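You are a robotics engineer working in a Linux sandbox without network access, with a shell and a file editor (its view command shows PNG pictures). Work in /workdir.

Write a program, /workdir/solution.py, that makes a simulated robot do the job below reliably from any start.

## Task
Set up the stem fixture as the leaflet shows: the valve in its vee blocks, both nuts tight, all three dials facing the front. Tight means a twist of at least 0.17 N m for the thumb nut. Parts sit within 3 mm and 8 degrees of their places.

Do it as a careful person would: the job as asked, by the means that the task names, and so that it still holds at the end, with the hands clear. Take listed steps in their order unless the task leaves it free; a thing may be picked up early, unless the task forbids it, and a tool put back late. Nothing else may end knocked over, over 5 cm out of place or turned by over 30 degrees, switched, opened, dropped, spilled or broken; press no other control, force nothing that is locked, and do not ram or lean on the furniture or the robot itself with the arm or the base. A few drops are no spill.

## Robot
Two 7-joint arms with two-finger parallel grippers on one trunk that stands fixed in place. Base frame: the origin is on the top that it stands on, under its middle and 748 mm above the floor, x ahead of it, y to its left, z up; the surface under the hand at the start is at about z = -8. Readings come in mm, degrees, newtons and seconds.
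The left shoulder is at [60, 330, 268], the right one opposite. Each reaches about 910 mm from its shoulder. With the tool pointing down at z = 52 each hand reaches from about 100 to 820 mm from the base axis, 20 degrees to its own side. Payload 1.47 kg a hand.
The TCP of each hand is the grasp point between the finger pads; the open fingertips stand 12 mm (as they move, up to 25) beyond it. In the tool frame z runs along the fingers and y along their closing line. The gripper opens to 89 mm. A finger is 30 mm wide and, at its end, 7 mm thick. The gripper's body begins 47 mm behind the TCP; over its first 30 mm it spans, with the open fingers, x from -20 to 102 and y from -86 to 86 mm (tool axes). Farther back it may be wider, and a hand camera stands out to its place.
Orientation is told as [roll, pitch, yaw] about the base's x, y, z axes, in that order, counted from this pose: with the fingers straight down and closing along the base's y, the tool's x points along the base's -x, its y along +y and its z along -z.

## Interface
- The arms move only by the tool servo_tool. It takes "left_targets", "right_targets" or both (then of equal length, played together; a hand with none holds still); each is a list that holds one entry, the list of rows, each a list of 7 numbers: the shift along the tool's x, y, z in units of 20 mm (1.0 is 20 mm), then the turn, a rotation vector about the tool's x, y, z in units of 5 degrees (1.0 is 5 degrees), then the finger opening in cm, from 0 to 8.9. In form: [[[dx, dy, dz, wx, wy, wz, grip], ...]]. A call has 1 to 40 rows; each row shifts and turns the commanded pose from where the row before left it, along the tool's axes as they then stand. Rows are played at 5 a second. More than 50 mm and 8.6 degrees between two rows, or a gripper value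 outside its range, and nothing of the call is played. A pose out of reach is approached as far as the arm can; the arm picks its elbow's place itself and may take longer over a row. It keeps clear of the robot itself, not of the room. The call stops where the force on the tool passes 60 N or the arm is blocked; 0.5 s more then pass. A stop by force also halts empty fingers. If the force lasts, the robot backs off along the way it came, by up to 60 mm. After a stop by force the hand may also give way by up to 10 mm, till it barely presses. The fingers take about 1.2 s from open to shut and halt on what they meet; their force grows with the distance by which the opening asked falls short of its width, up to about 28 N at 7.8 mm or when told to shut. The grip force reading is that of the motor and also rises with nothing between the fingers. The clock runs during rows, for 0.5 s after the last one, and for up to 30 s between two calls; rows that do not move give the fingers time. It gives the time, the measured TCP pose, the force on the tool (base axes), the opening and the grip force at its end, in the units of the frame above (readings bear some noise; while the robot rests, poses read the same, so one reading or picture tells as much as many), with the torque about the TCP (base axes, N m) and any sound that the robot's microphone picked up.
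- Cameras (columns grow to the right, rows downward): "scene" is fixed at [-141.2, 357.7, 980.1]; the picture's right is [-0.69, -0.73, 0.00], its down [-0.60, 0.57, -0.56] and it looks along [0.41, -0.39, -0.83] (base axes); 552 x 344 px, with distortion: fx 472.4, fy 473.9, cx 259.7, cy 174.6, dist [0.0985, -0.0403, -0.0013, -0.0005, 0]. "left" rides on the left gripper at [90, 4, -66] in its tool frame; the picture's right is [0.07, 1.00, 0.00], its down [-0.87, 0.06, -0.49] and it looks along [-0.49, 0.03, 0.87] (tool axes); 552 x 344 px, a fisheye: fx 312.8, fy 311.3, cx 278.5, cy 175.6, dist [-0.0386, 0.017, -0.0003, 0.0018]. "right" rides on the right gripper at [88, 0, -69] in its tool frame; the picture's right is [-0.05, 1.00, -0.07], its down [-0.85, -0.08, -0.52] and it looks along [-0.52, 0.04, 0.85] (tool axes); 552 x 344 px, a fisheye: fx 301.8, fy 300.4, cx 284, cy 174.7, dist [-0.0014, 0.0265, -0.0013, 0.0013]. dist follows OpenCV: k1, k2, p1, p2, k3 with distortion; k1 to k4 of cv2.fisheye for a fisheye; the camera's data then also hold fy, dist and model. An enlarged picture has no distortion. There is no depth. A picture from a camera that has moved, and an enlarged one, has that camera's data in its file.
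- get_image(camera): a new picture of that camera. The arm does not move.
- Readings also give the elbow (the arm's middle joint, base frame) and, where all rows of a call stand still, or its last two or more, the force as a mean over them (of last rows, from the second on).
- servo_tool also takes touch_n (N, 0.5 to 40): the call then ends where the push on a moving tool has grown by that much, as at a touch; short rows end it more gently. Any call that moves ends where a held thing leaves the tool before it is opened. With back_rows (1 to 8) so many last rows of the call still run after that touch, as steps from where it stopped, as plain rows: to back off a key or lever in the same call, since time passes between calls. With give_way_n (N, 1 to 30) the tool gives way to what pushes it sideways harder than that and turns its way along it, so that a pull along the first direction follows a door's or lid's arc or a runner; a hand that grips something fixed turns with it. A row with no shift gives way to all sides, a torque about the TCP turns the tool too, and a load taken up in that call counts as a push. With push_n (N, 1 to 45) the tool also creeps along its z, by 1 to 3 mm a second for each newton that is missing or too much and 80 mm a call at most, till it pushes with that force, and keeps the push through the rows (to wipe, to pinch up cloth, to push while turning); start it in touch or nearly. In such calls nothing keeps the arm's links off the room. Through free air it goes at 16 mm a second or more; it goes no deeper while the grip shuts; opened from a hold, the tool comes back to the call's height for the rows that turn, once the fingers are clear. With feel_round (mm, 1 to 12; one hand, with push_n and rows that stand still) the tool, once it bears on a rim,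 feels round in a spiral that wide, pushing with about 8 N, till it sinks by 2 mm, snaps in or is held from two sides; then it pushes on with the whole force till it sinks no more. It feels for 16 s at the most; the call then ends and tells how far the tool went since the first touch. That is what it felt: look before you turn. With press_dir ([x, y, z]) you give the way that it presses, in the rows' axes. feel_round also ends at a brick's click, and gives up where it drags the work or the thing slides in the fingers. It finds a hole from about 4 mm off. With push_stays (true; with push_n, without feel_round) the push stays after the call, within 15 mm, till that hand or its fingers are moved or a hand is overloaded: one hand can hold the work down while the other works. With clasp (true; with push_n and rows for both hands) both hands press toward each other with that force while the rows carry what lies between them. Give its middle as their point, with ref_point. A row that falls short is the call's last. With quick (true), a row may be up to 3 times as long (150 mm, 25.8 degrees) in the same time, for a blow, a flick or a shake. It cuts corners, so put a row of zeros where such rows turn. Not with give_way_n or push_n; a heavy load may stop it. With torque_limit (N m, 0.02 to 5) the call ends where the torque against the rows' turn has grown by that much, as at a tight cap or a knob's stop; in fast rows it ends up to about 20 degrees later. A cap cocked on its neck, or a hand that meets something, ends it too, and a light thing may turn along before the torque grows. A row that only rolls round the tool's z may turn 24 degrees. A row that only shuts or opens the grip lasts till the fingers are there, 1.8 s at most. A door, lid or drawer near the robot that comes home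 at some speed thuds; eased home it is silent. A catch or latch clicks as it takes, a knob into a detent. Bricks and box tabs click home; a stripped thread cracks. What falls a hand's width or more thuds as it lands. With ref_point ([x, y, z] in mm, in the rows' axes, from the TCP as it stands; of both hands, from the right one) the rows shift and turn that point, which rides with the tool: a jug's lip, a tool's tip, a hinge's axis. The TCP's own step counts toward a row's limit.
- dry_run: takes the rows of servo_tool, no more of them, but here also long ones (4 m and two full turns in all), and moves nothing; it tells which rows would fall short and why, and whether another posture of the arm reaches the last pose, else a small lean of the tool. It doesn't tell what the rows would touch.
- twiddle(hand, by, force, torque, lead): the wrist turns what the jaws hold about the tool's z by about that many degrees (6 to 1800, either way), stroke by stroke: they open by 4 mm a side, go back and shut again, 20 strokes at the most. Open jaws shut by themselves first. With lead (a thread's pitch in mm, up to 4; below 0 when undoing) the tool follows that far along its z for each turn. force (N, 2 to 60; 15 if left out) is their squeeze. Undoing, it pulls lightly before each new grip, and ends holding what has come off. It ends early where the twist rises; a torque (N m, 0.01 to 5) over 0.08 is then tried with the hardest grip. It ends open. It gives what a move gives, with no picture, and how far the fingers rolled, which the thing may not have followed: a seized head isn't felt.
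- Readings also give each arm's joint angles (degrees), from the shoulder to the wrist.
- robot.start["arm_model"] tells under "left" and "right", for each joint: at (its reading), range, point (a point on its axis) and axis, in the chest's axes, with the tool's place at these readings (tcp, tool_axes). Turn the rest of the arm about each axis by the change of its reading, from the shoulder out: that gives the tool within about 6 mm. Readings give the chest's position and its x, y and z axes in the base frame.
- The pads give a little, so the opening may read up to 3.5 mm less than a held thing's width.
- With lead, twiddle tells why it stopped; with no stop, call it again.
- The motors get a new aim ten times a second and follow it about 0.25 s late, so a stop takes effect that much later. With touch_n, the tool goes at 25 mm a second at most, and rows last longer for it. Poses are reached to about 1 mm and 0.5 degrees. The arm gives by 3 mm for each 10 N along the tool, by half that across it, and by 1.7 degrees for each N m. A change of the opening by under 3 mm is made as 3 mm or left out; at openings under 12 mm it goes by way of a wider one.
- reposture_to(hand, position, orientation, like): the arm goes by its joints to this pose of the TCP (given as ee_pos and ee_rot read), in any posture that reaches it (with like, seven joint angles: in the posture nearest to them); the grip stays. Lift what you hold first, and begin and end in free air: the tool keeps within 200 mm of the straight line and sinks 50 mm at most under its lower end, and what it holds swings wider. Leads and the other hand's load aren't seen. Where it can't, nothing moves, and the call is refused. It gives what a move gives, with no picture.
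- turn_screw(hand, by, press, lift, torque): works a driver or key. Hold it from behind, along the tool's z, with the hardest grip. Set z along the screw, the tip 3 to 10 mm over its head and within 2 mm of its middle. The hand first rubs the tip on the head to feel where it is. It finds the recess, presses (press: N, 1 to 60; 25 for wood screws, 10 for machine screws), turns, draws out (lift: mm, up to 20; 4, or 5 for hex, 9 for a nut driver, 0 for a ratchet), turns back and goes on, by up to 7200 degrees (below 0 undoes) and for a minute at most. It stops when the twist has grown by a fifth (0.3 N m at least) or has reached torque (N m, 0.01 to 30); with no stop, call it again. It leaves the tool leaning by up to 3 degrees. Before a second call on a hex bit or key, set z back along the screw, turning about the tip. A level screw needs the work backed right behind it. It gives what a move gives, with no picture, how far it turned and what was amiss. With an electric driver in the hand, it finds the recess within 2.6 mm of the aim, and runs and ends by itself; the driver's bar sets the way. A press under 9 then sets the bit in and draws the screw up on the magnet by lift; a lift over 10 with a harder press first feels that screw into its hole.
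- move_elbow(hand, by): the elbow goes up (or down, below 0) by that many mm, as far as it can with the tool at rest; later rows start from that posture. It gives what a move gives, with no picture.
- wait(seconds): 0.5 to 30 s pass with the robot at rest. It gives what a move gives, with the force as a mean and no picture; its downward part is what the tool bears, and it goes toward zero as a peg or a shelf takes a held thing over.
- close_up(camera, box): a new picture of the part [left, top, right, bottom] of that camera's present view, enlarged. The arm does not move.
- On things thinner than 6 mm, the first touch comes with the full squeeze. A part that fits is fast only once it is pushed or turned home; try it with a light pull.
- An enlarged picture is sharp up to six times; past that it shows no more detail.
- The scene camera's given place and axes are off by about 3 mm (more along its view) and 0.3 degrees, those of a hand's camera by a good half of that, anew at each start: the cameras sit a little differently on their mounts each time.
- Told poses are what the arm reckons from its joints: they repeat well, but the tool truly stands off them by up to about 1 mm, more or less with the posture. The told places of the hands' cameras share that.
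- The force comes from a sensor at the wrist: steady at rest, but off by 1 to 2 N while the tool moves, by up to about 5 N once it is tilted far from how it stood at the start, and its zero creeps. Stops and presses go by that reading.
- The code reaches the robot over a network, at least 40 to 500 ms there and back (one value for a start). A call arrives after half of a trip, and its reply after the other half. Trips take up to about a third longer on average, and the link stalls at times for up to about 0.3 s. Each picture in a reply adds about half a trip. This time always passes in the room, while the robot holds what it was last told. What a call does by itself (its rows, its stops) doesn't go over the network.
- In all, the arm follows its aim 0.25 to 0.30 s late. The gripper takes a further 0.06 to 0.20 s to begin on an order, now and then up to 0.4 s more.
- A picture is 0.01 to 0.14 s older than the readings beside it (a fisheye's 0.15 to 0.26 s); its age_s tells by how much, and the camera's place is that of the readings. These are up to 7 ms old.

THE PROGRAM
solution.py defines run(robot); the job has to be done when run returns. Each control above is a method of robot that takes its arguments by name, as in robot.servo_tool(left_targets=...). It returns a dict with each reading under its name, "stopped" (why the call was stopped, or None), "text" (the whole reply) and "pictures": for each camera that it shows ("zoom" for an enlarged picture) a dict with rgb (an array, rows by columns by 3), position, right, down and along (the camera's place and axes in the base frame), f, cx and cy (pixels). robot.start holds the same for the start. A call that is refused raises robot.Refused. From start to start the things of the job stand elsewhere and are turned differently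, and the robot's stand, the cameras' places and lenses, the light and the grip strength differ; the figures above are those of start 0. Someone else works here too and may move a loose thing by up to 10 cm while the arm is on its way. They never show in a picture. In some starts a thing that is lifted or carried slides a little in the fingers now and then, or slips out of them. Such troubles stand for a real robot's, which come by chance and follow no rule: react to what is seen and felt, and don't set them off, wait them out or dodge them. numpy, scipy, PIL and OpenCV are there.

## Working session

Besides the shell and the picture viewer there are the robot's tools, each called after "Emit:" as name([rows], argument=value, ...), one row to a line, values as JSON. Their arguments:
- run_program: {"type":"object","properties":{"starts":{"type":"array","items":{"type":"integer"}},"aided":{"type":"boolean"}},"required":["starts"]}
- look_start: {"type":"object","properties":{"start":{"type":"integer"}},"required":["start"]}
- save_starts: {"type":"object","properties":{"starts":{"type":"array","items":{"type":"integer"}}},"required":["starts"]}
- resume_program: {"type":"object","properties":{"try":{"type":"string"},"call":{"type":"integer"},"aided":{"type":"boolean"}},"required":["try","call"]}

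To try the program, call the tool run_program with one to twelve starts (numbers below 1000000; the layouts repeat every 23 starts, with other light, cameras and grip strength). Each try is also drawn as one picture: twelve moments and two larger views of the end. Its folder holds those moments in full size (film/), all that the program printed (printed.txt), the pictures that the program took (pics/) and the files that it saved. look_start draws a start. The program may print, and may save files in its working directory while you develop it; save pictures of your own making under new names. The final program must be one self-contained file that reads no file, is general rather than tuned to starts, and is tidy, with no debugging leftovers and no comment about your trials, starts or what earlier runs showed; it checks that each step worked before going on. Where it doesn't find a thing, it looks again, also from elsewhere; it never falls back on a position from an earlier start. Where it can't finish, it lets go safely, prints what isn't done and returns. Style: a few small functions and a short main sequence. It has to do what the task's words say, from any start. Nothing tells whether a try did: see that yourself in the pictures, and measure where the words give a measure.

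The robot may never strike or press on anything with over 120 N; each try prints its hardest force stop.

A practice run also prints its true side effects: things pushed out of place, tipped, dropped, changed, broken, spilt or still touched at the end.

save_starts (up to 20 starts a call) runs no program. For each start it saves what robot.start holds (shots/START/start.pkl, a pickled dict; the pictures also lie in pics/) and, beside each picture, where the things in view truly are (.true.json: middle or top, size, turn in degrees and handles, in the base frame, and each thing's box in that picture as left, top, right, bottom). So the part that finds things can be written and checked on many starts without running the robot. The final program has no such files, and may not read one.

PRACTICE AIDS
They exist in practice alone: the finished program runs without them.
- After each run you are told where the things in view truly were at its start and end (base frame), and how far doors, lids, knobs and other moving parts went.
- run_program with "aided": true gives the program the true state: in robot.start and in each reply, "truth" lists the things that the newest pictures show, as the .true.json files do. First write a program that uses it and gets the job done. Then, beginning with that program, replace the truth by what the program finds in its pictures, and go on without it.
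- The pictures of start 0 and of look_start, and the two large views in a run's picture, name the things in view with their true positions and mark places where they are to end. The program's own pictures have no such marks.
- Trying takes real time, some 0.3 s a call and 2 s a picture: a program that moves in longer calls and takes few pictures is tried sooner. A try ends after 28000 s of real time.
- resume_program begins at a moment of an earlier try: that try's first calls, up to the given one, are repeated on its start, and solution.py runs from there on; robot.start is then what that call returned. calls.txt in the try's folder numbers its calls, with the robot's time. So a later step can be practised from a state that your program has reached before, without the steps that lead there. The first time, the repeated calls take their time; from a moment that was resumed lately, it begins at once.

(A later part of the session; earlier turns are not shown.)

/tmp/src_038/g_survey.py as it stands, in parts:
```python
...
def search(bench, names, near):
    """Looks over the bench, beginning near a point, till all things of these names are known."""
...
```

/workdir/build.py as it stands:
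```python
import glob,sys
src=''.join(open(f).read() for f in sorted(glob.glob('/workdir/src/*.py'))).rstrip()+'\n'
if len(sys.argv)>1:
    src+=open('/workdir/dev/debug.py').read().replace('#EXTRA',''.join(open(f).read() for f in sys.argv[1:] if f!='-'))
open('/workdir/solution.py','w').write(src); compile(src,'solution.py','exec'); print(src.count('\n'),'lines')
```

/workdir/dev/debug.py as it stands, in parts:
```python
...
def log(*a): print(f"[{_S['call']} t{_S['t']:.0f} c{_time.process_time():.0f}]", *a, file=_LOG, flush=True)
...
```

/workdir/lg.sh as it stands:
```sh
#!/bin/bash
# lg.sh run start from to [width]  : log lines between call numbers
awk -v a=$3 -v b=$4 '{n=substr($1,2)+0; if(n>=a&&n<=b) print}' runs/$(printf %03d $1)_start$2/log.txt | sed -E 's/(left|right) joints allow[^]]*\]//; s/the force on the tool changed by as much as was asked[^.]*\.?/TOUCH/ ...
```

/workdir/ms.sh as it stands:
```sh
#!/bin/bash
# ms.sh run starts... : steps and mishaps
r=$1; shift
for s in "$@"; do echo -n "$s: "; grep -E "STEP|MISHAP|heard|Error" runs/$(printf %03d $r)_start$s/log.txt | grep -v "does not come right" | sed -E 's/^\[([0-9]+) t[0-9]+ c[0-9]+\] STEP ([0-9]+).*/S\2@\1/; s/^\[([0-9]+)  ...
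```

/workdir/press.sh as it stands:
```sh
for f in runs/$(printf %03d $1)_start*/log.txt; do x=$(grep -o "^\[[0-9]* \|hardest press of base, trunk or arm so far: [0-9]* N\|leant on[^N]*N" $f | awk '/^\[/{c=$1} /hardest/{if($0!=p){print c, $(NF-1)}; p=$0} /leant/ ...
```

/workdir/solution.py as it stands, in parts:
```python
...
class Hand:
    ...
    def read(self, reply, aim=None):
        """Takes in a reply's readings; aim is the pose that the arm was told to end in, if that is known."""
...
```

Emit:
run_program(starts=[626,627,628,629,630,631,632,633,634,635,636])

```text
start 626: the program ran to its end; ended at 1823 s after 874 calls; force stops 0; side effects: none; picture: runs/041_start626/film.png
truly, at the start (base frame, mm): vee block middle [163.0, 281.0, 10.0], turned 53.0 degrees; end stop middle [291.0, 474.0, 12.0], turned 170.0 degrees; spacer pillar middle [492.0, 426.0, 19.0], turned 154.0 degrees; vee block middle [411.0, 259.0, 10.0], turned -136.0 degrees; end stop middle [445.0, 145.0, 12.0], turned 88.0 degrees; spacer pillar middle [222.0, 101.0, 19.0], turned 33.0 degrees; gauge bridge middle [487.0, 207.0, -1.0], turned 88.0 degrees; setting valve middle [234.0, -120.0, 21.0], turned -133.0 degrees; gauge bush middle [549.0, -72.0, 3.0], turned 39.0 degrees; dial gauge middle [413.0, 179.0, 7.0], turned 70.0 degrees; gauge bush middle [261.0, 7.0, 3.0], turned 166.0 degrees; dial gauge middle [135.0, 84.0, 3.0], turned -133.0 degrees; gauge bush middle [89.0, 126.0, 2.0], turned -85.0 degrees; dial gauge middle [361.0, -267.0, 10.0], turned -54.0 degrees; thumb nut middle [455.0, 574.0, 1.0], turned -53.0 degrees; thumb nut middle [412.0, 537.0, 1.0], turned 27.0 degrees
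truly, at the end (base frame, mm): vee block middle [324.0, 141.0, 28.0], turned -96.0 degrees; end stop middle [336.0, 262.0, 31.0], turned 69.0 degrees; spacer pillar middle [318.0, 81.0, 37.0], turned 29.0 degrees; vee block middle [333.0, 226.0, 28.0], turned 84.0 degrees; end stop middle [322.0, 117.0, 31.0], turned 16.0 degrees; spacer pillar middle [339.0, 287.0, 37.0], turned 27.0 degrees; gauge bridge middle [329.0, 184.0, 67.0], turned 84.0 degrees; setting valve middle [329.0, 190.0, 40.0], turned -6.0 degrees; gauge bush middle [334.0, 226.0, 72.0], turned -9.0 degrees; dial gauge middle [329.0, 183.0, 86.0], turned -96.0 degrees; gauge bush middle [329.0, 184.0, 72.0], turned -143.0 degrees; dial gauge middle [333.0, 226.0, 86.0], turned -96.0 degrees; gauge bush middle [324.0, 141.0, 72.0], turned -116.0 degrees; dial gauge middle [324.0, 141.0, 87.0], turned -95.0 degrees; thumb nut middle [318.0, 80.0, 80.0], turned -73.0 degrees; thumb nut middle [339.0, 287.0, 80.0], turned 54.0 degrees
cpu 209 wall 2101 pics 137 MB 309

start 627: the program ran to its end; ended at 2005 s after 948 calls; force stops 0; side effects: none; picture: runs/041_start627/film.png
truly, at the start (base frame, mm): vee block middle [248.0, 142.0, 7.0], turned -85.0 degrees; end stop middle [238.0, 41.0, 10.0], turned 57.0 degrees; spacer pillar middle [200.0, 350.0, 16.0], turned -78.0 degrees; vee block middle [244.0, 179.0, 7.0], turned -79.0 degrees; end stop middle [246.0, -109.0, 10.0], turned -165.0 degrees; spacer pillar middle [364.0, 283.0, 16.0], turned -31.0 degrees; gauge bridge middle [408.0, 56.0, -3.0], turned 81.0 degrees; setting valve middle [305.0, -340.0, 19.0], turned -112.0 degrees; gauge bush middle [345.0, -345.0, 8.0], turned -30.0 degrees; dial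 gauge middle [367.0, -118.0, 0.0], turned -163.0 degrees; gauge bush middle [234.0, -218.0, 1.0], turned -26.0 degrees; dial gauge middle [380.0, -477.0, 0.0], turned -35.0 degrees; gauge bush middle [506.0, -209.0, 1.0], turned -98.0 degrees; dial gauge middle [484.0, -75.0, 0.0], turned 93.0 degrees; thumb nut middle [208.0, 295.0, -2.0], turned -36.0 degrees; thumb nut middle [316.0, 273.0, -2.0], turned 167.0 degrees
truly, at the end (base frame, mm): vee block middle [297.0, 2.0, 26.0], turned -86.0 degrees; end stop middle [295.0, 37.0, 29.0], turned 105.0 degrees; spacer pillar middle [306.0, -145.0, 35.0], turned -162.0 degrees; vee block middle [303.0, -83.0, 26.0], turned -86.0 degrees; end stop middle [304.0, -107.0, 29.0], turned -101.0 degrees; spacer pillar middle [292.0, 62.0, 35.0], turned -100.0 degrees; gauge bridge middle [299.0, -41.0, 65.0], turned 94.0 degrees; setting valve middle [299.0, -35.0, 38.0], turned -176.0 degrees; gauge bush middle [299.0, -40.0, 69.0], turned 12.0 degrees; dial gauge middle [296.0, 1.0, 85.0], turned -86.0 degrees; gauge bush middle [296.0, 1.0, 71.0], turned 26.0 degrees; dial gauge middle [299.0, -41.0, 84.0], turned -86.0 degrees; gauge bush middle [302.0, -83.0, 69.0], turned 113.0 degrees; dial gauge middle [302.0, -84.0, 84.0], turned -86.0 degrees; thumb nut middle [306.0, -144.0, 77.0], turned 48.0 degrees; thumb nut middle [293.0, 63.0, 77.0], turned -127.0 degrees
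cpu 263 wall 2230 pics 149 MB 321

start 628: the program ran to its end; ended at 1753 s after 833 calls; force stops 0; side effects: none; picture: runs/041_start628/film.png
truly, at the start (base frame, mm): vee block middle [439.0, -100.0, 13.0], turned 24.0 degrees; end stop middle [383.0, 7.0, 16.0], turned -77.0 degrees; spacer pillar middle [202.0, 275.0, 22.0], turned -4.0 degrees; vee block middle [327.0, 3.0, 13.0], turned -126.0 degrees; end stop middle [246.0, 138.0, 16.0], turned -145.0 degrees; spacer pillar middle [215.0, -105.0, 22.0], turned 170.0 degrees; gauge bridge middle [444.0, 263.0, 2.0], turned -72.0 degrees; setting valve middle [263.0, -490.0, 25.0], turned -97.0 degrees; gauge bush middle [234.0, -585.0, 14.0], turned 157.0 degrees; dial gauge middle [196.0, -458.0, 10.0], turned -153.0 degrees; gauge bush middle [296.0, -572.0, 14.0], turned 144.0 degrees; dial gauge middle [492.0, -499.0, 5.0], turned -18.0 degrees; gauge bush middle [415.0, -670.0, 6.0], turned -147.0 degrees; dial gauge middle [470.0, -258.0, 5.0], turned -34.0 degrees; thumb nut middle [367.0, 87.0, 3.0], turned -88.0 degrees; thumb nut middle [340.0, 170.0, 3.0], turned -72.0 degrees
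truly, at the end (base frame, mm): vee block middle [301.0, -146.0, 32.0], turned 90.0 degrees; end stop middle [300.0, -262.0, 35.0], turned -109.0 degrees; spacer pillar middle [300.0, -302.0, 42.0], turned 63.0 degrees; vee block middle [301.0, -236.0, 32.0], turned 90.0 degrees; end stop middle [302.0, -107.0, 35.0], turned -172.0 degrees; spacer pillar middle [303.0, -80.0, 42.0], turned -161.0 degrees; gauge bridge middle [301.0, -192.0, 74.0], turned -91.0 degrees; setting valve middle [301.0, -185.0, 45.0], turned 88.0 degrees; gauge bush middle [301.0, -191.0, 79.0], turned -116.0 degrees; dial gauge middle [300.0, -191.0, 94.0], turned -90.0 degrees; gauge bush middle [301.0, -146.0, 79.0], turned -98.0 degrees; dial gauge middle [300.0, -237.0, 94.0], turned -91.0 degrees; gauge bush middle [300.0, -237.0, 79.0], turned -19.0 degrees; dial gauge middle [300.0, -146.0, 94.0], turned -91.0 degrees; thumb nut middle [302.0, -80.0, 87.0], turned 167.0 degrees; thumb nut middle [300.0, -302.0, 87.0], turned 95.0 degrees
cpu 167 wall 1976 pics 135 MB 196

start 629: the simulator could not run this start; take another

start 630: the program ran to its end; ended at 1912 s after 970 calls; force stops 0; side effects: none; picture: runs/041_start630/film.png
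truly, at the start (base frame, mm): vee block middle [503.0, 372.0, 13.0], turned -132.0 degrees; end stop middle [380.0, 403.0, 16.0], turned -168.0 degrees; spacer pillar middle [314.0, 241.0, 22.0], turned -80.0 degrees; vee block middle [432.0, 341.0, 13.0], turned -149.0 degrees; end stop middle [267.0, 263.0, 16.0], turned -164.0 degrees; spacer pillar middle [346.0, 322.0, 22.0], turned 49.0 degrees; gauge bridge middle [498.0, 154.0, 2.0], turned 64.0 degrees; setting valve middle [93.0, -41.0, 25.0], turned -57.0 degrees; gauge bush middle [215.0, -59.0, 14.0], turned 115.0 degrees; dial gauge middle [27.0, -228.0, 6.0], turned 113.0 degrees; gauge bush middle [95.0, 167.0, 6.0], turned -121.0 degrees; dial gauge middle [116.0, 107.0, 6.0], turned -121.0 degrees; gauge bush middle [249.0, -231.0, 6.0], turned -28.0 degrees; dial gauge middle [213.0, 130.0, 25.0], turned 55.0 degrees; thumb nut middle [529.0, 420.0, 4.0], turned -93.0 degrees; thumb nut middle [572.0, 486.0, 4.0], turned -148.0 degrees
truly, at the end (base frame, mm): vee block middle [285.0, 116.0, 33.0], turned -133.0 degrees; end stop middle [372.0, 210.0, 36.0], turned -150.0 degrees; spacer pillar middle [241.0, 68.0, 42.0], turned -153.0 degrees; vee block middle [346.0, 183.0, 33.0], turned 47.0 degrees; end stop middle [267.0, 96.0, 36.0], turned 109.0 degrees; spacer pillar middle [391.0, 230.0, 42.0], turned 100.0 degrees; gauge bridge middle [315.0, 149.0, 74.0], turned 47.0 degrees; setting valve middle [320.0, 154.0, 45.0], turned -43.0 degrees; gauge bush middle [285.0, 116.0, 79.0], turned -82.0 degrees; dial gauge middle [284.0, 116.0, 94.0], turned -133.0 degrees; gauge bush middle [346.0, 182.0, 79.0], turned -66.0 degrees; dial gauge middle [346.0, 182.0, 94.0], turned -132.0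 degrees; gauge bush middle [315.0, 149.0, 79.0], turned 1.0 degrees; dial gauge middle [315.0, 149.0, 94.0], turned -132.0 degrees; thumb nut middle [241.0, 68.0, 87.0], turned 27.0 degrees; thumb nut middle [390.0, 230.0, 87.0], turned 4.0 degrees
cpu 191 wall 2161 pics 134 MB 325

start 631: the program ran to its end; ended at 1500 s after 676 calls; force stops 0; side effects: none; picture: runs/041_start631/film.png
truly, at the start (base frame, mm): vee block middle [178.0, 4.0, 10.0], turned -114.0 degrees; end stop middle [447.0, -23.0, 13.0], turned -15.0 degrees; spacer pillar middle [229.0, 231.0, 19.0], turned 136.0 degrees; vee block middle [282.0, 145.0, 10.0], turned -51.0 degrees; end stop middle [44.0, 141.0, 13.0], turned 142.0 degrees; spacer pillar middle [461.0, 77.0, 19.0], turned -63.0 degrees; gauge bridge middle [432.0, 265.0, -1.0], turned -102.0 degrees; setting valve middle [211.0, -477.0, 22.0], turned -117.0 degrees; gauge bush middle [206.0, -164.0, 3.0], turned 171.0 degrees; dial gauge middle [379.0, -504.0, 48.0], turned -80.0 degrees; gauge bush middle [455.0, -488.0, 3.0], turned 111.0 degrees; dial gauge middle [449.0, -139.0, 3.0], turned -9.0 degrees; gauge bush middle [381.0, -213.0, 3.0], turned -102.0 degrees; dial gauge middle [487.0, -466.0, 3.0], turned 70.0 degrees; thumb nut middle [264.0, 180.0, 1.0], turned -29.0 degrees; thumb nut middle [303.0, 198.0, 1.0], turned -57.0 degrees
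truly, at the end (base frame, mm): vee block middle [294.0, -75.0, 29.0], turned -89.0 degrees; end stop middle [293.0, -37.0, 32.0], turned -41.0 degrees; spacer pillar middle [296.0, -227.0, 38.0], turned 120.0 degrees; vee block middle [295.0, -163.0, 29.0], turned -89.0 degrees; end stop middle [295.0, -188.0, 32.0], turned 139.0 degrees; spacer pillar middle [292.0, -12.0, 38.0], turned -92.0 degrees; gauge bridge middle [294.0, -119.0, 70.0], turned 91.0 degrees; setting valve middle [294.0, -113.0, 42.0], turned 1.0 degrees; gauge bush middle [296.0, -163.0, 75.0], turned 92.0 degrees; dial gauge middle [294.0, -119.0, 90.0], turned -89.0 degrees; gauge bush middle [294.0, -75.0, 75.0], turned 161.0 degrees; dial gauge middle [295.0, -163.0, 90.0], turned -89.0 degrees; gauge bush middle [295.0, -119.0, 75.0], turned -66.0 degrees; dial gauge middle [293.0, -74.0, 90.0], turned -89.0 degrees; thumb nut middle [296.0, -226.0, 83.0], turned 62.0 degrees; thumb nut middle [292.0, -11.0, 83.0], turned -39.0 degrees
cpu 143 wall 1748 pics 114 MB 287

start 632: the program ran to its end; ended at 2908 s after 1611 calls; force stops 0; side effects: none; picture: runs/041_start632/film.png
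truly, at the start (base frame, mm): vee block middle [485.0, -132.0, 13.0], turned -24.0 degrees; end stop middle [243.0, -145.0, 16.0], turned 146.0 degrees; spacer pillar middle [476.0, 58.0, 22.0], turned -149.0 degrees; vee block middle [350.0, -47.0, 13.0], turned 5.0 degrees; end stop middle [357.0, -103.0, 16.0], turned -13.0 degrees; spacer pillar middle [570.0, 30.0, 22.0], turned 145.0 degrees; gauge bridge middle [289.0, 150.0, 3.0], turned -17.0 degrees; setting valve middle [885.0, -76.0, 24.0], turned -17.0 degrees; gauge bush middle [711.0, 40.0, 6.0], turned -160.0 degrees; dial gauge middle [526.0, -128.0, 6.0], turned -53.0 degrees; gauge bush middle [870.0, -208.0, 6.0], turned -74.0 degrees; dial gauge middle [908.0, 163.0, 6.0], turned 133.0 degrees; gauge bush middle [696.0, -148.0, 6.0], turned -3.0 degrees; dial gauge middle [666.0, 147.0, 10.0], turned -5.0 degrees; thumb nut middle [293.0, 41.0, 4.0], turned -145.0 degrees; thumb nut middle [219.0, -47.0, 4.0], turned 7.0 degrees
truly, at the end (base frame, mm): vee block middle [536.0, -34.0, 31.0], turned -4.0 degrees; end stop middle [500.0, -32.0, 34.0], turned 138.0 degrees; spacer pillar middle [475.0, -29.0, 40.0], turned 162.0 degrees; vee block middle [621.0, -40.0, 31.0], turned -4.0 degrees; end stop middle [645.0, -41.0, 34.0], turned -78.0 degrees; spacer pillar middle [682.0, -44.0, 40.0], turned 141.0 degrees; gauge bridge middle [578.0, -37.0, 70.0], turned -4.0 degrees; setting valve middle [572.0, -37.0, 43.0], turned -94.0 degrees; gauge bush middle [536.0, -34.0, 75.0], turned -142.0 degrees; dial gauge middle [536.0, -35.0, 89.0], turned -4.0 degrees; gauge bush middle [621.0, -39.0, 75.0], turned -62.0 degrees; dial gauge middle [621.0, -40.0, 89.0], turned -4.0 degrees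; gauge bush middle [578.0, -37.0, 75.0], turned -11.0 degrees; dial gauge middle [579.0, -38.0, 89.0], turned -3.0 degrees; thumb nut middle [475.0, -30.0, 83.0], turned -161.0 degrees; thumb nut middle [682.0, -44.0, 83.0], turned -36.0 degrees
cpu 481 wall 3269 pics 237 MB 305

start 633: the program ran to its end; ended at 1612 s after 798 calls; force stops 0; side effects: none; picture: runs/041_start633/film.png
truly, at the start (base frame, mm): vee block middle [208.0, -44.0, 9.0], turned -102.0 degrees; end stop middle [218.0, 53.0, 12.0], turned 5.0 degrees; spacer pillar middle [641.0, -56.0, 18.0], turned 154.0 degrees; vee block middle [357.0, 0.0, 9.0], turned -77.0 degrees; end stop middle [480.0, -271.0, 12.0], turned -139.0 degrees; spacer pillar middle [347.0, -86.0, 18.0], turned -7.0 degrees; gauge bridge middle [446.0, 99.0, -1.0], turned -79.0 degrees; setting valve middle [125.0, -553.0, 21.0], turned -106.0 degrees; gauge bush middle [387.0, -481.0, 3.0], turned 148.0 degrees; dial gauge middle [386.0, -187.0, 2.0], turned 146.0 degrees; gauge bush middle [383.0, -297.0, 3.0], turned 101.0 degrees; dial gauge middle [191.0, -439.0, 4.0], turned 174.0 degrees; gauge bush middle [345.0, -730.0, 3.0], turned -134.0 degrees; dial gauge middle [216.0, -499.0, 10.0], turned 29.0 degrees; thumb nut middle [317.0, 157.0, 1.0], turned -121.0 degrees; thumb nut middle [374.0, 80.0, 1.0], turned -84.0 degrees
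truly, at the end (base frame, mm): vee block middle [314.0, -181.0, 28.0], turned -95.0 degrees; end stop middle [318.0, -145.0, 31.0], turned -14.0 degrees; spacer pillar middle [301.0, -328.0, 37.0], turned 90.0 degrees; vee block middle [307.0, -266.0, 28.0], turned -95.0 degrees; end stop middle [305.0, -291.0, 31.0], turned 10.0 degrees; spacer pillar middle [320.0, -120.0, 37.0], turned 49.0 degrees; gauge bridge middle [311.0, -224.0, 68.0], turned -95.0 degrees; setting valve middle [311.0, -217.0, 40.0], turned -5.0 degrees; gauge bush middle [315.0, -181.0, 72.0], turned -113.0 degrees; dial gauge middle [311.0, -223.0, 87.0], turned -95.0 degrees; gauge bush middle [311.0, -223.0, 72.0], turned 126.0 degrees; dial gauge middle [314.0, -182.0, 87.0], turned -95.0 degrees; gauge bush middle [307.0, -266.0, 72.0], turned -1.0 degrees; dial gauge middle [307.0, -266.0, 87.0], turned -95.0 degrees; thumb nut middle [320.0, -120.0, 80.0], turned -153.0 degrees; thumb nut middle [302.0, -328.0, 80.0], turned -150.0 degrees
cpu 177 wall 1896 pics 137 MB 269

start 634: the program ran to its end; ended at 1641 s after 745 calls; force stops 0; side effects: none; picture: runs/041_start634/film.png
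truly, at the start (base frame, mm): vee block middle [229.0, 361.0, 9.0], turned -83.0 degrees; end stop middle [440.0, 205.0, 12.0], turned -1.0 degrees; spacer pillar middle [592.0, 421.0, 19.0], turned -82.0 degrees; vee block middle [404.0, 368.0, 9.0], turned -129.0 degrees; end stop middle [538.0, 465.0, 12.0], turned -129.0 degrees; spacer pillar middle [473.0, 283.0, 19.0], turned -36.0 degrees; gauge bridge middle [102.0, 507.0, -1.0], turned 92.0 degrees; setting valve middle [283.0, -95.0, 21.0], turned -152.0 degrees; gauge bush middle [468.0, 169.0, 3.0], turned 43.0 degrees; dial gauge middle [199.0, -111.0, 4.0], turned 66.0 degrees; gauge bush middle [187.0, 188.0, 3.0], turned 58.0 degrees; dial gauge middle [465.0, 60.0, 7.0], turned -5.0 degrees; gauge bush middle [418.0, -84.0, 10.0], turned 40.0 degrees; dial gauge middle [311.0, -217.0, 10.0], turned 105.0 degrees; thumb nut middle [427.0, 483.0, 0.0], turned -105.0 degrees; thumb nut middle [319.0, 552.0, 0.0], turned -120.0 degrees
truly, at the end (base frame, mm): vee block middle [310.0, 161.0, 28.0], turned 86.0 degrees; end stop middle [320.0, 284.0, 31.0], turned -79.0 degrees; spacer pillar middle [306.0, 99.0, 37.0], turned 126.0 degrees; vee block middle [317.0, 248.0, 28.0], turned 86.0 degrees; end stop middle [308.0, 136.0, 31.0], turned 131.0 degrees; spacer pillar middle [321.0, 310.0, 37.0], turned 36.0 degrees; gauge bridge middle [313.0, 205.0, 68.0], turned 85.0 degrees; setting valve middle [314.0, 209.0, 41.0], turned -94.0 degrees; gauge bush middle [314.0, 205.0, 73.0], turned 39.0 degrees; dial gauge middle [313.0, 205.0, 88.0], turned -94.0 degrees; gauge bush middle [310.0, 162.0, 73.0], turned 57.0 degrees; dial gauge middle [316.0, 249.0, 88.0], turned -94.0 degrees;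 gauge bush middle [317.0, 248.0, 73.0], turned 6.0 degrees; dial gauge middle [309.0, 161.0, 88.0], turned -94.0 degrees; thumb nut middle [305.0, 99.0, 81.0], turned -166.0 degrees; thumb nut middle [322.0, 310.0, 81.0], turned 176.0 degrees
cpu 156 wall 1910 pics 120 MB 287

start 635: the program ran to its end; ended at 1600 s after 702 calls; force stops 0; side effects: none; picture: runs/041_start635/film.png
truly, at the start (base frame, mm): vee block middle [308.0, 537.0, 13.0], turned -77.0 degrees; end stop middle [383.0, 244.0, 15.0], turned -75.0 degrees; spacer pillar middle [266.0, 393.0, 22.0], turned -95.0 degrees; vee block middle [374.0, 447.0, 13.0], turned -47.0 degrees; end stop middle [150.0, 485.0, 15.0], turned -63.0 degrees; spacer pillar middle [160.0, 293.0, 22.0], turned 129.0 degrees; gauge bridge middle [474.0, 695.0, 2.0], turned 89.0 degrees; setting valve middle [190.0, -94.0, 24.0], turned -163.0 degrees; gauge bush middle [454.0, 169.0, 6.0], turned 29.0 degrees; dial gauge middle [314.0, 70.0, 5.0], turned 0.0 degrees; gauge bush middle [406.0, 58.0, 6.0], turned 85.0 degrees; dial gauge middle [224.0, 136.0, 5.0], turned -109.0 degrees; gauge bush middle [484.0, 108.0, 6.0], turned 153.0 degrees; dial gauge middle [499.0, -86.0, 10.0], turned 167.0 degrees; thumb nut middle [262.0, 490.0, 4.0], turned -71.0 degrees; thumb nut middle [354.0, 573.0, 4.0], turned -43.0 degrees
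truly, at the end (base frame, mm): vee block middle [312.0, 200.0, 31.0], turned 93.0 degrees; end stop middle [305.0, 324.0, 34.0], turned -163.0 degrees; spacer pillar middle [304.0, 349.0, 41.0], turned -64.0 degrees; vee block middle [307.0, 287.0, 31.0], turned -87.0 degrees; end stop middle [313.0, 175.0, 34.0], turned 147.0 degrees; spacer pillar middle [315.0, 137.0, 41.0], turned 100.0 degrees; gauge bridge middle [310.0, 244.0, 71.0], turned -87.0 degrees; setting valve middle [309.0, 251.0, 44.0], turned -50.0 degrees; gauge bush middle [311.0, 243.0, 76.0], turned 23.0 degrees; dial gauge middle [308.0, 287.0, 91.0], turned -87.0 degrees; gauge bush middle [309.0, 287.0, 76.0], turned 71.0 degrees; dial gauge middle [312.0, 200.0, 91.0], turned -87.0 degrees; gauge bush middle [313.0, 200.0, 76.0], turned 108.0 degrees; dial gauge middle [310.0, 244.0, 91.0], turned -86.0 degrees; thumb nut middle [304.0, 349.0, 84.0], turned 96.0 degrees; thumb nut middle [315.0, 138.0, 84.0], turned 79.0 degrees
cpu 160 wall 1811 pics 119 MB 284

start 636: the program ran to its end; ended at 1621 s after 758 calls; force stops 0; side effects: none; picture: runs/041_start636/film.png
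truly, at the start (base frame, mm): vee block middle [240.0, 297.0, 6.0], turned -73.0 degrees; end stop middle [429.0, 212.0, 9.0], turned 13.0 degrees; spacer pillar middle [357.0, 176.0, 15.0], turned 70.0 degrees; vee block middle [304.0, 327.0, 6.0], turned -100.0 degrees; end stop middle [433.0, 325.0, 9.0], turned -149.0 degrees; spacer pillar middle [464.0, 35.0, 15.0], turned -150.0 degrees; gauge bridge middle [417.0, 402.0, -4.0], turned 176.0 degrees; setting valve middle [268.0, -167.0, 17.0], turned -169.0 degrees; gauge bush middle [477.0, -297.0, -1.0], turned 111.0 degrees; dial gauge middle [152.0, 132.0, -1.0], turned 167.0 degrees; gauge bush middle [223.0, 233.0, -1.0], turned 12.0 degrees; dial gauge middle [250.0, -28.0, -1.0], turned -122.0 degrees; gauge bush middle [366.0, -290.0, -1.0], turned -98.0 degrees; dial gauge middle [464.0, 111.0, -1.0], turned -94.0 degrees; thumb nut middle [166.0, 488.0, -3.0], turned -112.0 degrees; thumb nut middle [301.0, 466.0, -3.0], turned 106.0 degrees
truly, at the end (base frame, mm): vee block middle [288.0, 98.0, 25.0], turned -92.0 degrees; end stop middle [287.0, 74.0, 27.0], turned -64.0 degrees; spacer pillar middle [293.0, 244.0, 33.0], turned 8.0 degrees; vee block middle [291.0, 183.0, 25.0], turned 88.0 degrees; end stop middle [291.0, 219.0, 27.0], turned 136.0 degrees; spacer pillar middle [286.0, 36.0, 33.0], turned -150.0 degrees; gauge bridge middle [289.0, 140.0, 64.0], turned 88.0 degrees; setting valve middle [290.0, 147.0, 36.0], turned 178.0 degrees; gauge bush middle [291.0, 183.0, 68.0], turned -180.0 degrees; dial gauge middle [290.0, 183.0, 83.0], turned -92.0 degrees; gauge bush middle [288.0, 97.0, 68.0], turned 116.0 degrees; dial gauge middle [289.0, 140.0, 83.0], turned -92.0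 degrees; gauge bush middle [290.0, 140.0, 68.0], turned -53.0 degrees; dial gauge middle [288.0, 98.0, 83.0], turned -92.0 degrees; thumb nut middle [286.0, 37.0, 76.0], turned -90.0 degrees; thumb nut middle [292.0, 245.0, 76.0], turned -154.0 degrees
cpu 195 wall 1868 pics 120 MB 286
```

```bash
cd /workdir; ./ms.sh 41 626 627 628 630 631 632 633 634 635 636 | sed -E 's/S[0-9]+@[0-9]+ //g'; cat runs/041_*/printed.txt | grep -v "^cpu"; ./press.sh 41; ./ms.sh 41 627;  grep -E "check_seat \[(bush|dial)|work_home.*(bush|dial)|face_front" runs/041_start627/log.txt | sed -E 's/ t[0-9]+ c[0-9]+//' | cut -c1-150
```

```text
626: 
627: [605 fingers did not get hold of the bush] [614 bush has moved] [707 fingers did not get hold of the bush] [714 bush has moved] 
628: [123 vee block does not come up] [171 vee block has slipped out] [324 stopped in row 1 (left hand): the held thing lef] [367 fingers did not get hold of the nut] [420 nut is not where it was] [511 bush has slipped out] [525 bush does not sit at its place] [551 bush does not come up] [567 bush does not sit at its place] 
630: [444 fingers did not get hold of the nut] [495 nut is not where it was] [554 stopped in row 4 (left hand): the held thing lef] 
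631: 
632: [145 stopped in row 4 (left hand): the held thing lef] [172 stopped in row 7 (left hand): the held thing lef] [256 stopped in row 1 (right hand): the held thing le] [276 stopped in row 8 (right hand): the held thing le] [296 stopped in row 7 (right hand): the held thing le] [847 dial does not go home] [968 dial is not where it was] [1489 arm fell short] 
633: [179 fingers did not get hold of the vee block] [192 vee block is not where it was] [551 stopped in row 1 (left hand): the held thing lef] 
634: [340 bridge does not go home] 
635: 
636: [463 bush is out of reach] [557 fingers did not get hold of the dial] 
627: S0@116 S1@139 S2@162 S3@185 S4@210 S5@241 S6@267 S7@293 S8@350 S9@394 S10@437 S11@467 S12@495 [605 fingers did not get hold of the bush] [614 bush has moved] [707 fingers did not get hold of the bush] [714 bush has moved] S13@739 S14@776 S15@838 S13@930 S14@938 
[462] work_home [[1.13 bush(299.6 -40.5 96.0|x49 z0/-4) right 20.16 (344.4 -345.4 36.1|x1 z180/162) (299.4 -40.8 96.8|x49 z180/-150)] (-0.1 -0.3 27.4|
[486] work_home [[2.33 bush(296.2 1.7 94.7|x49 z0/82) right 20.16 (238.3 -217.4 28.7|x15 z180/-86) (298.7 6.0 96.8|x64 z180/-150)] (-5.5 -0.2 27.5|x15
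[734] work_home [[2.23 bush(302.4 -83.5 94.3|x-131 z0/-23) right 20.16 (332.2 191.1 31.8|x116 z180/77) (302.3 -83.2 96.8|x79 z180/-150)] (-0.3 -0.0 28
[766] work_home [[4.28 dial(299.4 -40.5 153.1|x-86 z1/-74) right 37.05 (366.1 -495.7 23.5|x54 z142/54) (322.6 -39.3 106.0|x4 z127/-176)] (-8.9 -0.2 22
[776] face_front [ dial(299.4 -40.8 100.7|x-86 z0/30) (299.4 -40.8 100.7|x-86 z0/30)] -> True cpu 2.4
[806] work_home [[6.03 dial(295.9 2.5 153.8|x-176 z1/-2) left 37.05 (429.4 281.7 23.2|x-120 z142/60) (294.9 24.8 106.0|x-86 z127/-86)] (8.8 0.1 20.7|x
[832] face_front [ dial(296.5 1.6 100.7|x-86 z0/30) (296.5 1.6 100.7|x-86 z0/30)] -> False cpu 2.4
[838] face_front [ dial(296.5 1.6 100.7|x-86 z0/30) (296.5 1.6 100.7|x-86 z0/30)] -> True cpu 2.7
[898] work_home [[6.10 dial(303.1 -83.4 153.1|x-146 z1/50) left 37.05 (379.5 231.8 19.5|x-89 z120/-89) (313.1 -99.4 114.5|x-56 z150/124)] (-10.8 0.3 2
[924] face_front [ dial(302.3 -83.2 100.7|x-86 z0/30) (302.3 -83.2 100.7|x-86 z0/30)] -> False cpu 3.0
[930] face_front [ dial(302.3 -83.2 100.7|x-86 z0/30) (302.3 -83.2 100.7|x-86 z0/30)] -> True cpu 2.8
[938] face_front [ dial(299.4 -40.8 100.7|x-87 z0/30) (299.4 -40.8 100.7|x-86 z0/30)] -> True cpu 2.8
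[946] face_front [ dial(296.5 1.6 100.7|x-86 z0/30) (296.5 1.6 100.7|x-86 z0/30)] -> True cpu 2.8
```

```bash
cd /workdir && ./lg.sh 41 627 457 495 250 | grep -vE 'plan_move| err |track|small|free_spot| pic |refine in_hand' | grep -E "touch_n|push_n|lower|refine|check" | head -24; ./lg.sh 41 627 803 832 200 | grep -E "touch_n|push_n|lower" ; echo; ./lg.sh 41 628 121 125 250 | grep -vE 'plan_move| err |track|small|free_spot| pic |refine'; ./lg.sh 41 628 549 552 250 | grep -vE 'plan_move| err |track|small|free_spot| pic |refine'
```

```text
[461] . r 13 {'touch_n': 3.5} [298.8 -40.5 104.9] [0 0 -131] F [-0.3 0.3 0.9] w 19.7 @10 TOUCH
[461] lower [right (298.4 -40.8 96.2|x49 z180/21)] -> 8.68
[462] . r 24 {'push_n': 7, 'press_dir': [-0.0, -0.01, 1.0]} [299.6 -39.6 95.4] [0 0 -131] F [-1.6 -0.8 7.4] w 19.1 
[467] refine seat 0.73 shift [-0.5 0.1 0.9] turn [-0.5 -0.3 -1.4]
[467] check_seat [bush(299.4 -40.8 68.8|x49 z0/30)] -> None
[477] . r 12 {'touch_n': 4} [239.1 -217.4 28. ] [0 0 -165] F [-0.1 0.3 0.6] w 29.3 
[479] . r 5 {'touch_n': 15} [239.1 -217.2 48.7] [0 0 -165] F [-0.3 0.3 0.3] w 19.1 
[485] . r 13 {'touch_n': 3.5} [298. 6.7 104.6] [0 0 -116] F [-0.4 -0.2 0.9] w 19.1 @10 TOUCH
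[485] lower [right (298.1 6.3 96.3|x64 z180/7)] -> 8.27
[486] . r 24 {'push_n': 7, 'press_dir': [0.0, -0.01, 1.0]} [298.6 7.5 97.6] [0 0 -117] F [-3. -1.9 5.8] w 19.7 
[491] refine seat 0.85 shift [-0.7 0.3 2.5] turn [-3.1 0.7 0.1]
[495] refine seat 0.80 shift [-0.9 0.2 2.2] turn [-2.9 1.3 0.5]
[495] check_seat [bush(296.5 1.6 68.8|x49 z0/30)] -> None
[805] . l 23 {'touch_n': 3.5} [295. 23.5 118.5] [-2 53 92] F [1.1 1.5 -0.9] w 37.1 @18 TOUCH
[805] lower [left (295.0 23.3 106.4|x-88 z127/-85)] -> 12.09
[806] . l 24 {'push_n': 7, 'press_dir': [-0.79, 0.02, 0.61]} [294.7 23.5 107.7] [-2 53 92] F [1.9 1.6 4. ] w 37.1 
[827] . r 12 {'touch_n': 4} [296.5 2. 138. ] [0 0 -176] F [-0.4 0.2 1.1] w 26.7 

[121] . r 12 {'touch_n': 4} [326.3 3.5 34.2] [0 0 -126] F [0.6 -0.1 0.2] w 50.1 
[122] . r 1 [326.3 3.7 34.4] [0 0 -126] F [0.4 -0.5 -0.1] w 41.7 
[123] . r 5 {'touch_n': 15} [326.1 3.9 54.3] [0 0 -126] F [0.5 -0.3 -0.1] w 0.0 @5 the held thing left the tool; the commanded pose is now the measured one
[123] MISHAP the vee block does not come up
[124] . r 1 [326.2 4. 54.4] [0 0 -126] F [0.5 -0.4 0. ] w 0.0 
[549] . r 12 {'touch_n': 4} [296.5 -142.9 112. ] [8 8 -120] F [0. -0.4 -0.5] w 30.3 
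[550] . r 1 [296.7 -143. 112.1] [8 8 -120] F [0.2 -0.6 -0.1] w 21.6 
[551] . r 4 {'touch_n': 15} [296.7 -142.9 130.2] [8 8 -120] F [0.1 -0.3 -0.5] w 0.0 @4 the held thing left the tool; the commanded pose is now the measured one
[551] MISHAP the bush does not come up
[552] . r 1 [296.6 -142.9 130.1] [8 8 -120] F [0.2 -0.2 -0.4] w 0.0 
```

```bash
cd /workdir && cat > /tmp/s.py <<'E'
import re,glob,collections,numpy as np
S=collections.defaultdict(list);H=collections.defaultdict(list)
for f in sorted(glob.glob('/workdir/runs/0[34]*/log.txt')):
    if f.split('/')[-2]<'036': continue
    last=None;pz=None
    for l in open(f):
        if 'refine seat' in l:
            m=re.search(r'seat (\S+) shift \[([^\]]*)\] turn \[([^\]]*)\]',l); last=(float(m[1]),list(map(float,m[2].split())),list(map(float,m[3].split())))
        elif re.search(r'\]\s+\. [lr] \d+',l):
            m=re.search(r'\[([^\[\]]*)\] \[[^\]]*\] F',l); pz=float(m[1].split()[2])
        elif '] work_home' in l and '-> True' in l:
            n=re.search(r'\[\[\S+ ([a-z ]+)\(',l)[1]; z=float(re.findall(r'\(([^|]*)\|',l)[-1].split()[2]); H[n].append((round(pz-z,1),f.split('/')[-2][1:],l.split()[0]))
        elif '] check_seat' in l:
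            n=re.search(r'check_seat \[ ?([a-z ]+)\(',l)[1]
            if n!='dial': S[n].append((last[1][2],round(np.hypot(*last[2][:2]),1),f.split('/')[-2][1:],l.split()[0]))
for n in S: print(n,len(S[n]),np.percentile([s[0] for s in S[n]],[1,50,90]).round(1),sorted(S[n])[-3:])
for n in H: print('felt',n,len(H[n]),np.percentile([s[0] for s in H[n]],[1,50,90]).round(1),sorted(H[n])[-4:])
E
python3 /tmp/s.py | sed 's/np.float64//g'
```

```text
vee block 88 [-0.1  0.7  1.1] [(1.9, (0.7), '40_start623', '[357'), (2.0, (0.5), '40_start623', '[333'), (2.2, (0.1), '40_start625', '[166')]
end stop 88 [-0.9  0.4  1. ] [(1.3, (0.4), '40_start623', '[381'), (1.3, (0.4), '41_start626', '[269'), (1.4, (0.4), '41_start636', '[218')]
valve 44 [-1.   0.8  1.7] [(1.8, (0.4), '40_start618', '[273'), (1.9, (0.2), '38_start603', '[306'), (1.9, (0.2), '40_start617', '[305')]
pillar 88 [-0.8  0.2  0.9] [(1.2, (0.2), '36_start246', '[289'), (1.6, (0.1), '41_start626', '[355'), (1.6, (0.2), '40_start623', '[465')]
bridge 44 [-0.9  0.5  1.1] [(1.3, (0.8), '41_start632', '[607'), (1.3, (0.9), '36_start248', '[322'), (1.5, (0.8), '36_start247', '[322')]
nut 176 [-2.   0.   0.8] [(1.6, (0.5), '36_start247', '[386'), (1.9, (0.5), '36_start249', '[412'), (1.9, (1.0), '38_start608', '[432')]
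bush 132 [-0.2  0.9  1.7] [(2.2, (3.2), '41_start627', '[495'), (2.3, (0.4), '36_start249', '[534'), (2.3, (0.9), '36_start246', '[587')]
felt vee block 85 [-1.2  0.2  0.9] [(1.1, '38_start613', '[222'), (1.1, '40_start625', '[161'), (1.2, '40_start621', '[168'), (1.6, '36_start243', '[173')]
felt end stop 88 [-0.8  0.   0.6] [(1.0, '41_start630', '[276'), (1.3, '40_start614', '[305'), (1.5, '40_start623', '[376'), (1.9, '37_start600', '[127')]
felt valve 44 [-2.   0.9  1.9] [(2.3, '40_start616', '[251'), (2.4, '39_start606', '[186'), (2.8, '40_start622', '[279'), (2.9, '36_start247', '[243')]
felt pillar 88 [-1.6 -0.1  0.4] [(0.7, '38_start608', '[332'), (0.8, '40_start617', '[332'), (1.0, '40_start623', '[460'), (1.1, '36_start250', '[305')]
felt bridge 44 [-0.5  0.4  1.2] [(1.2, '40_start619', '[399'), (1.2, '40_start625', '[343'), (1.3, '41_start632', '[602'), (1.7, '38_start608', '[356')]
felt nut 88 [-2.1 -0.5  0.9] [(1.3, '40_start615', '[464'), (1.4, '36_start249', '[449'), (1.4, '38_start608', '[382'), (1.6, '38_start608', '[427')]
felt bush 133 [-1.8  0.2  0.9] [(1.3, '40_start617', '[551'), (1.3, '41_start627', '[486'), (1.4, '36_start249', '[558'), (1.4, '40_start623', '[661')]
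felt dial 131 [-1.   0.2  0.9] [(1.2, '38_start612', '[761'), (1.3, '38_start611', '[668'), (1.3, '41_start627', '[806'), (1.3, '41_start631', '[534')]
```

```bash
cd /workdir && python3 build.py && cp -r src /tmp/src_041 && sed -n 1,32p solution.py && grep -n -i -E "print\(|open\(|pickle|truth|debug|trial|layout|earlier|TODO|start [0-9]|import " solution.py; python3 - <<'E'
import ast,re,collections
s=open('/workdir/solution.py').read(); t=ast.parse(s)
names=collections.Counter(re.findall(r'[A-Za-z_]\w*',s))
defs=[n.name for n in ast.walk(t) if isinstance(n,(ast.FunctionDef,ast.ClassDef))]+[x.id for n in t.body if isinstance(n,ast.Assign) for g in n.targets for x in ast.walk(g) if isinstance(x,ast.Name)]+[a.asname or a.name for n in t.body if isinstance(n,(ast.Import,ast.ImportFrom)) for a in n.names]
print('unused',[d for d in defs if names[d]<2]); print('longest',sorted(((n.end_lineno-n.lineno+1,n.name) for n in ast.walk(t) if isinstance(n,ast.FunctionDef)),reverse=True)[:5],max(map(len,s.split('\n'))))
E
```

```text
1970 lines
"""Sets up the stem fixture: finds the parts with the hand cameras and fits them in the leaflet's order.

Lengths are in mm and angles in degrees; a pose is a 4 x 4 matrix in the base frame.
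"""
from contextlib import suppress
from copy import copy
from dataclasses import dataclass
from functools import cached_property, lru_cache
from itertools import product

import cv2
import numpy as np
from numpy.lib.stride_tricks import sliding_window_view
from numpy.linalg import inv, norm
from scipy.spatial import ConvexHull
from scipy.spatial.transform import Rotation

# ---------------------------------------------------------------- poses

X, Y, Z = np.eye(3)


def shift(x, y, z):
    pose = np.eye(4)
    pose[:3, 3] = x, y, z
    return pose


def turn(vector):
    pose = np.eye(4)
    pose[:3, :3] = cv2.Rodrigues(np.radians(np.asarray(vector, float)))[0]
    return pose
5:from contextlib import suppress
6:from copy import copy
7:from dataclasses import dataclass
8:from functools import cached_property, lru_cache
9:from itertools import product
11:import cv2
12:import numpy as np
13:from numpy.lib.stride_tricks import sliding_window_view
14:from numpy.linalg import inv, norm
15:from scipy.spatial import ConvexHull
16:from scipy.spatial.transform import Rotation
618:    return [point for point in points if view.shows(point + ring(12, 0)).mean() > .7 and in_open(view, [point])[0]]
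621:def in_open(view, points):
1248:            if bench.lacks(name) and in_open(view, [point])[0] and view.shows(np.array([point]))[0]:
1319:                spots = spots[~(view.shows(spots) & in_open(view, spots))]
1967:        print(f'Not done: {", ".join(name for name, _, _ in dict.fromkeys(to_do))} ({mishap}).')
unused []
longest [(29, 'in_hand'), (28, 'deliver'), (24, 'slide'), (22, 'plan_move'), (21, 'paper_edge')] 129
```

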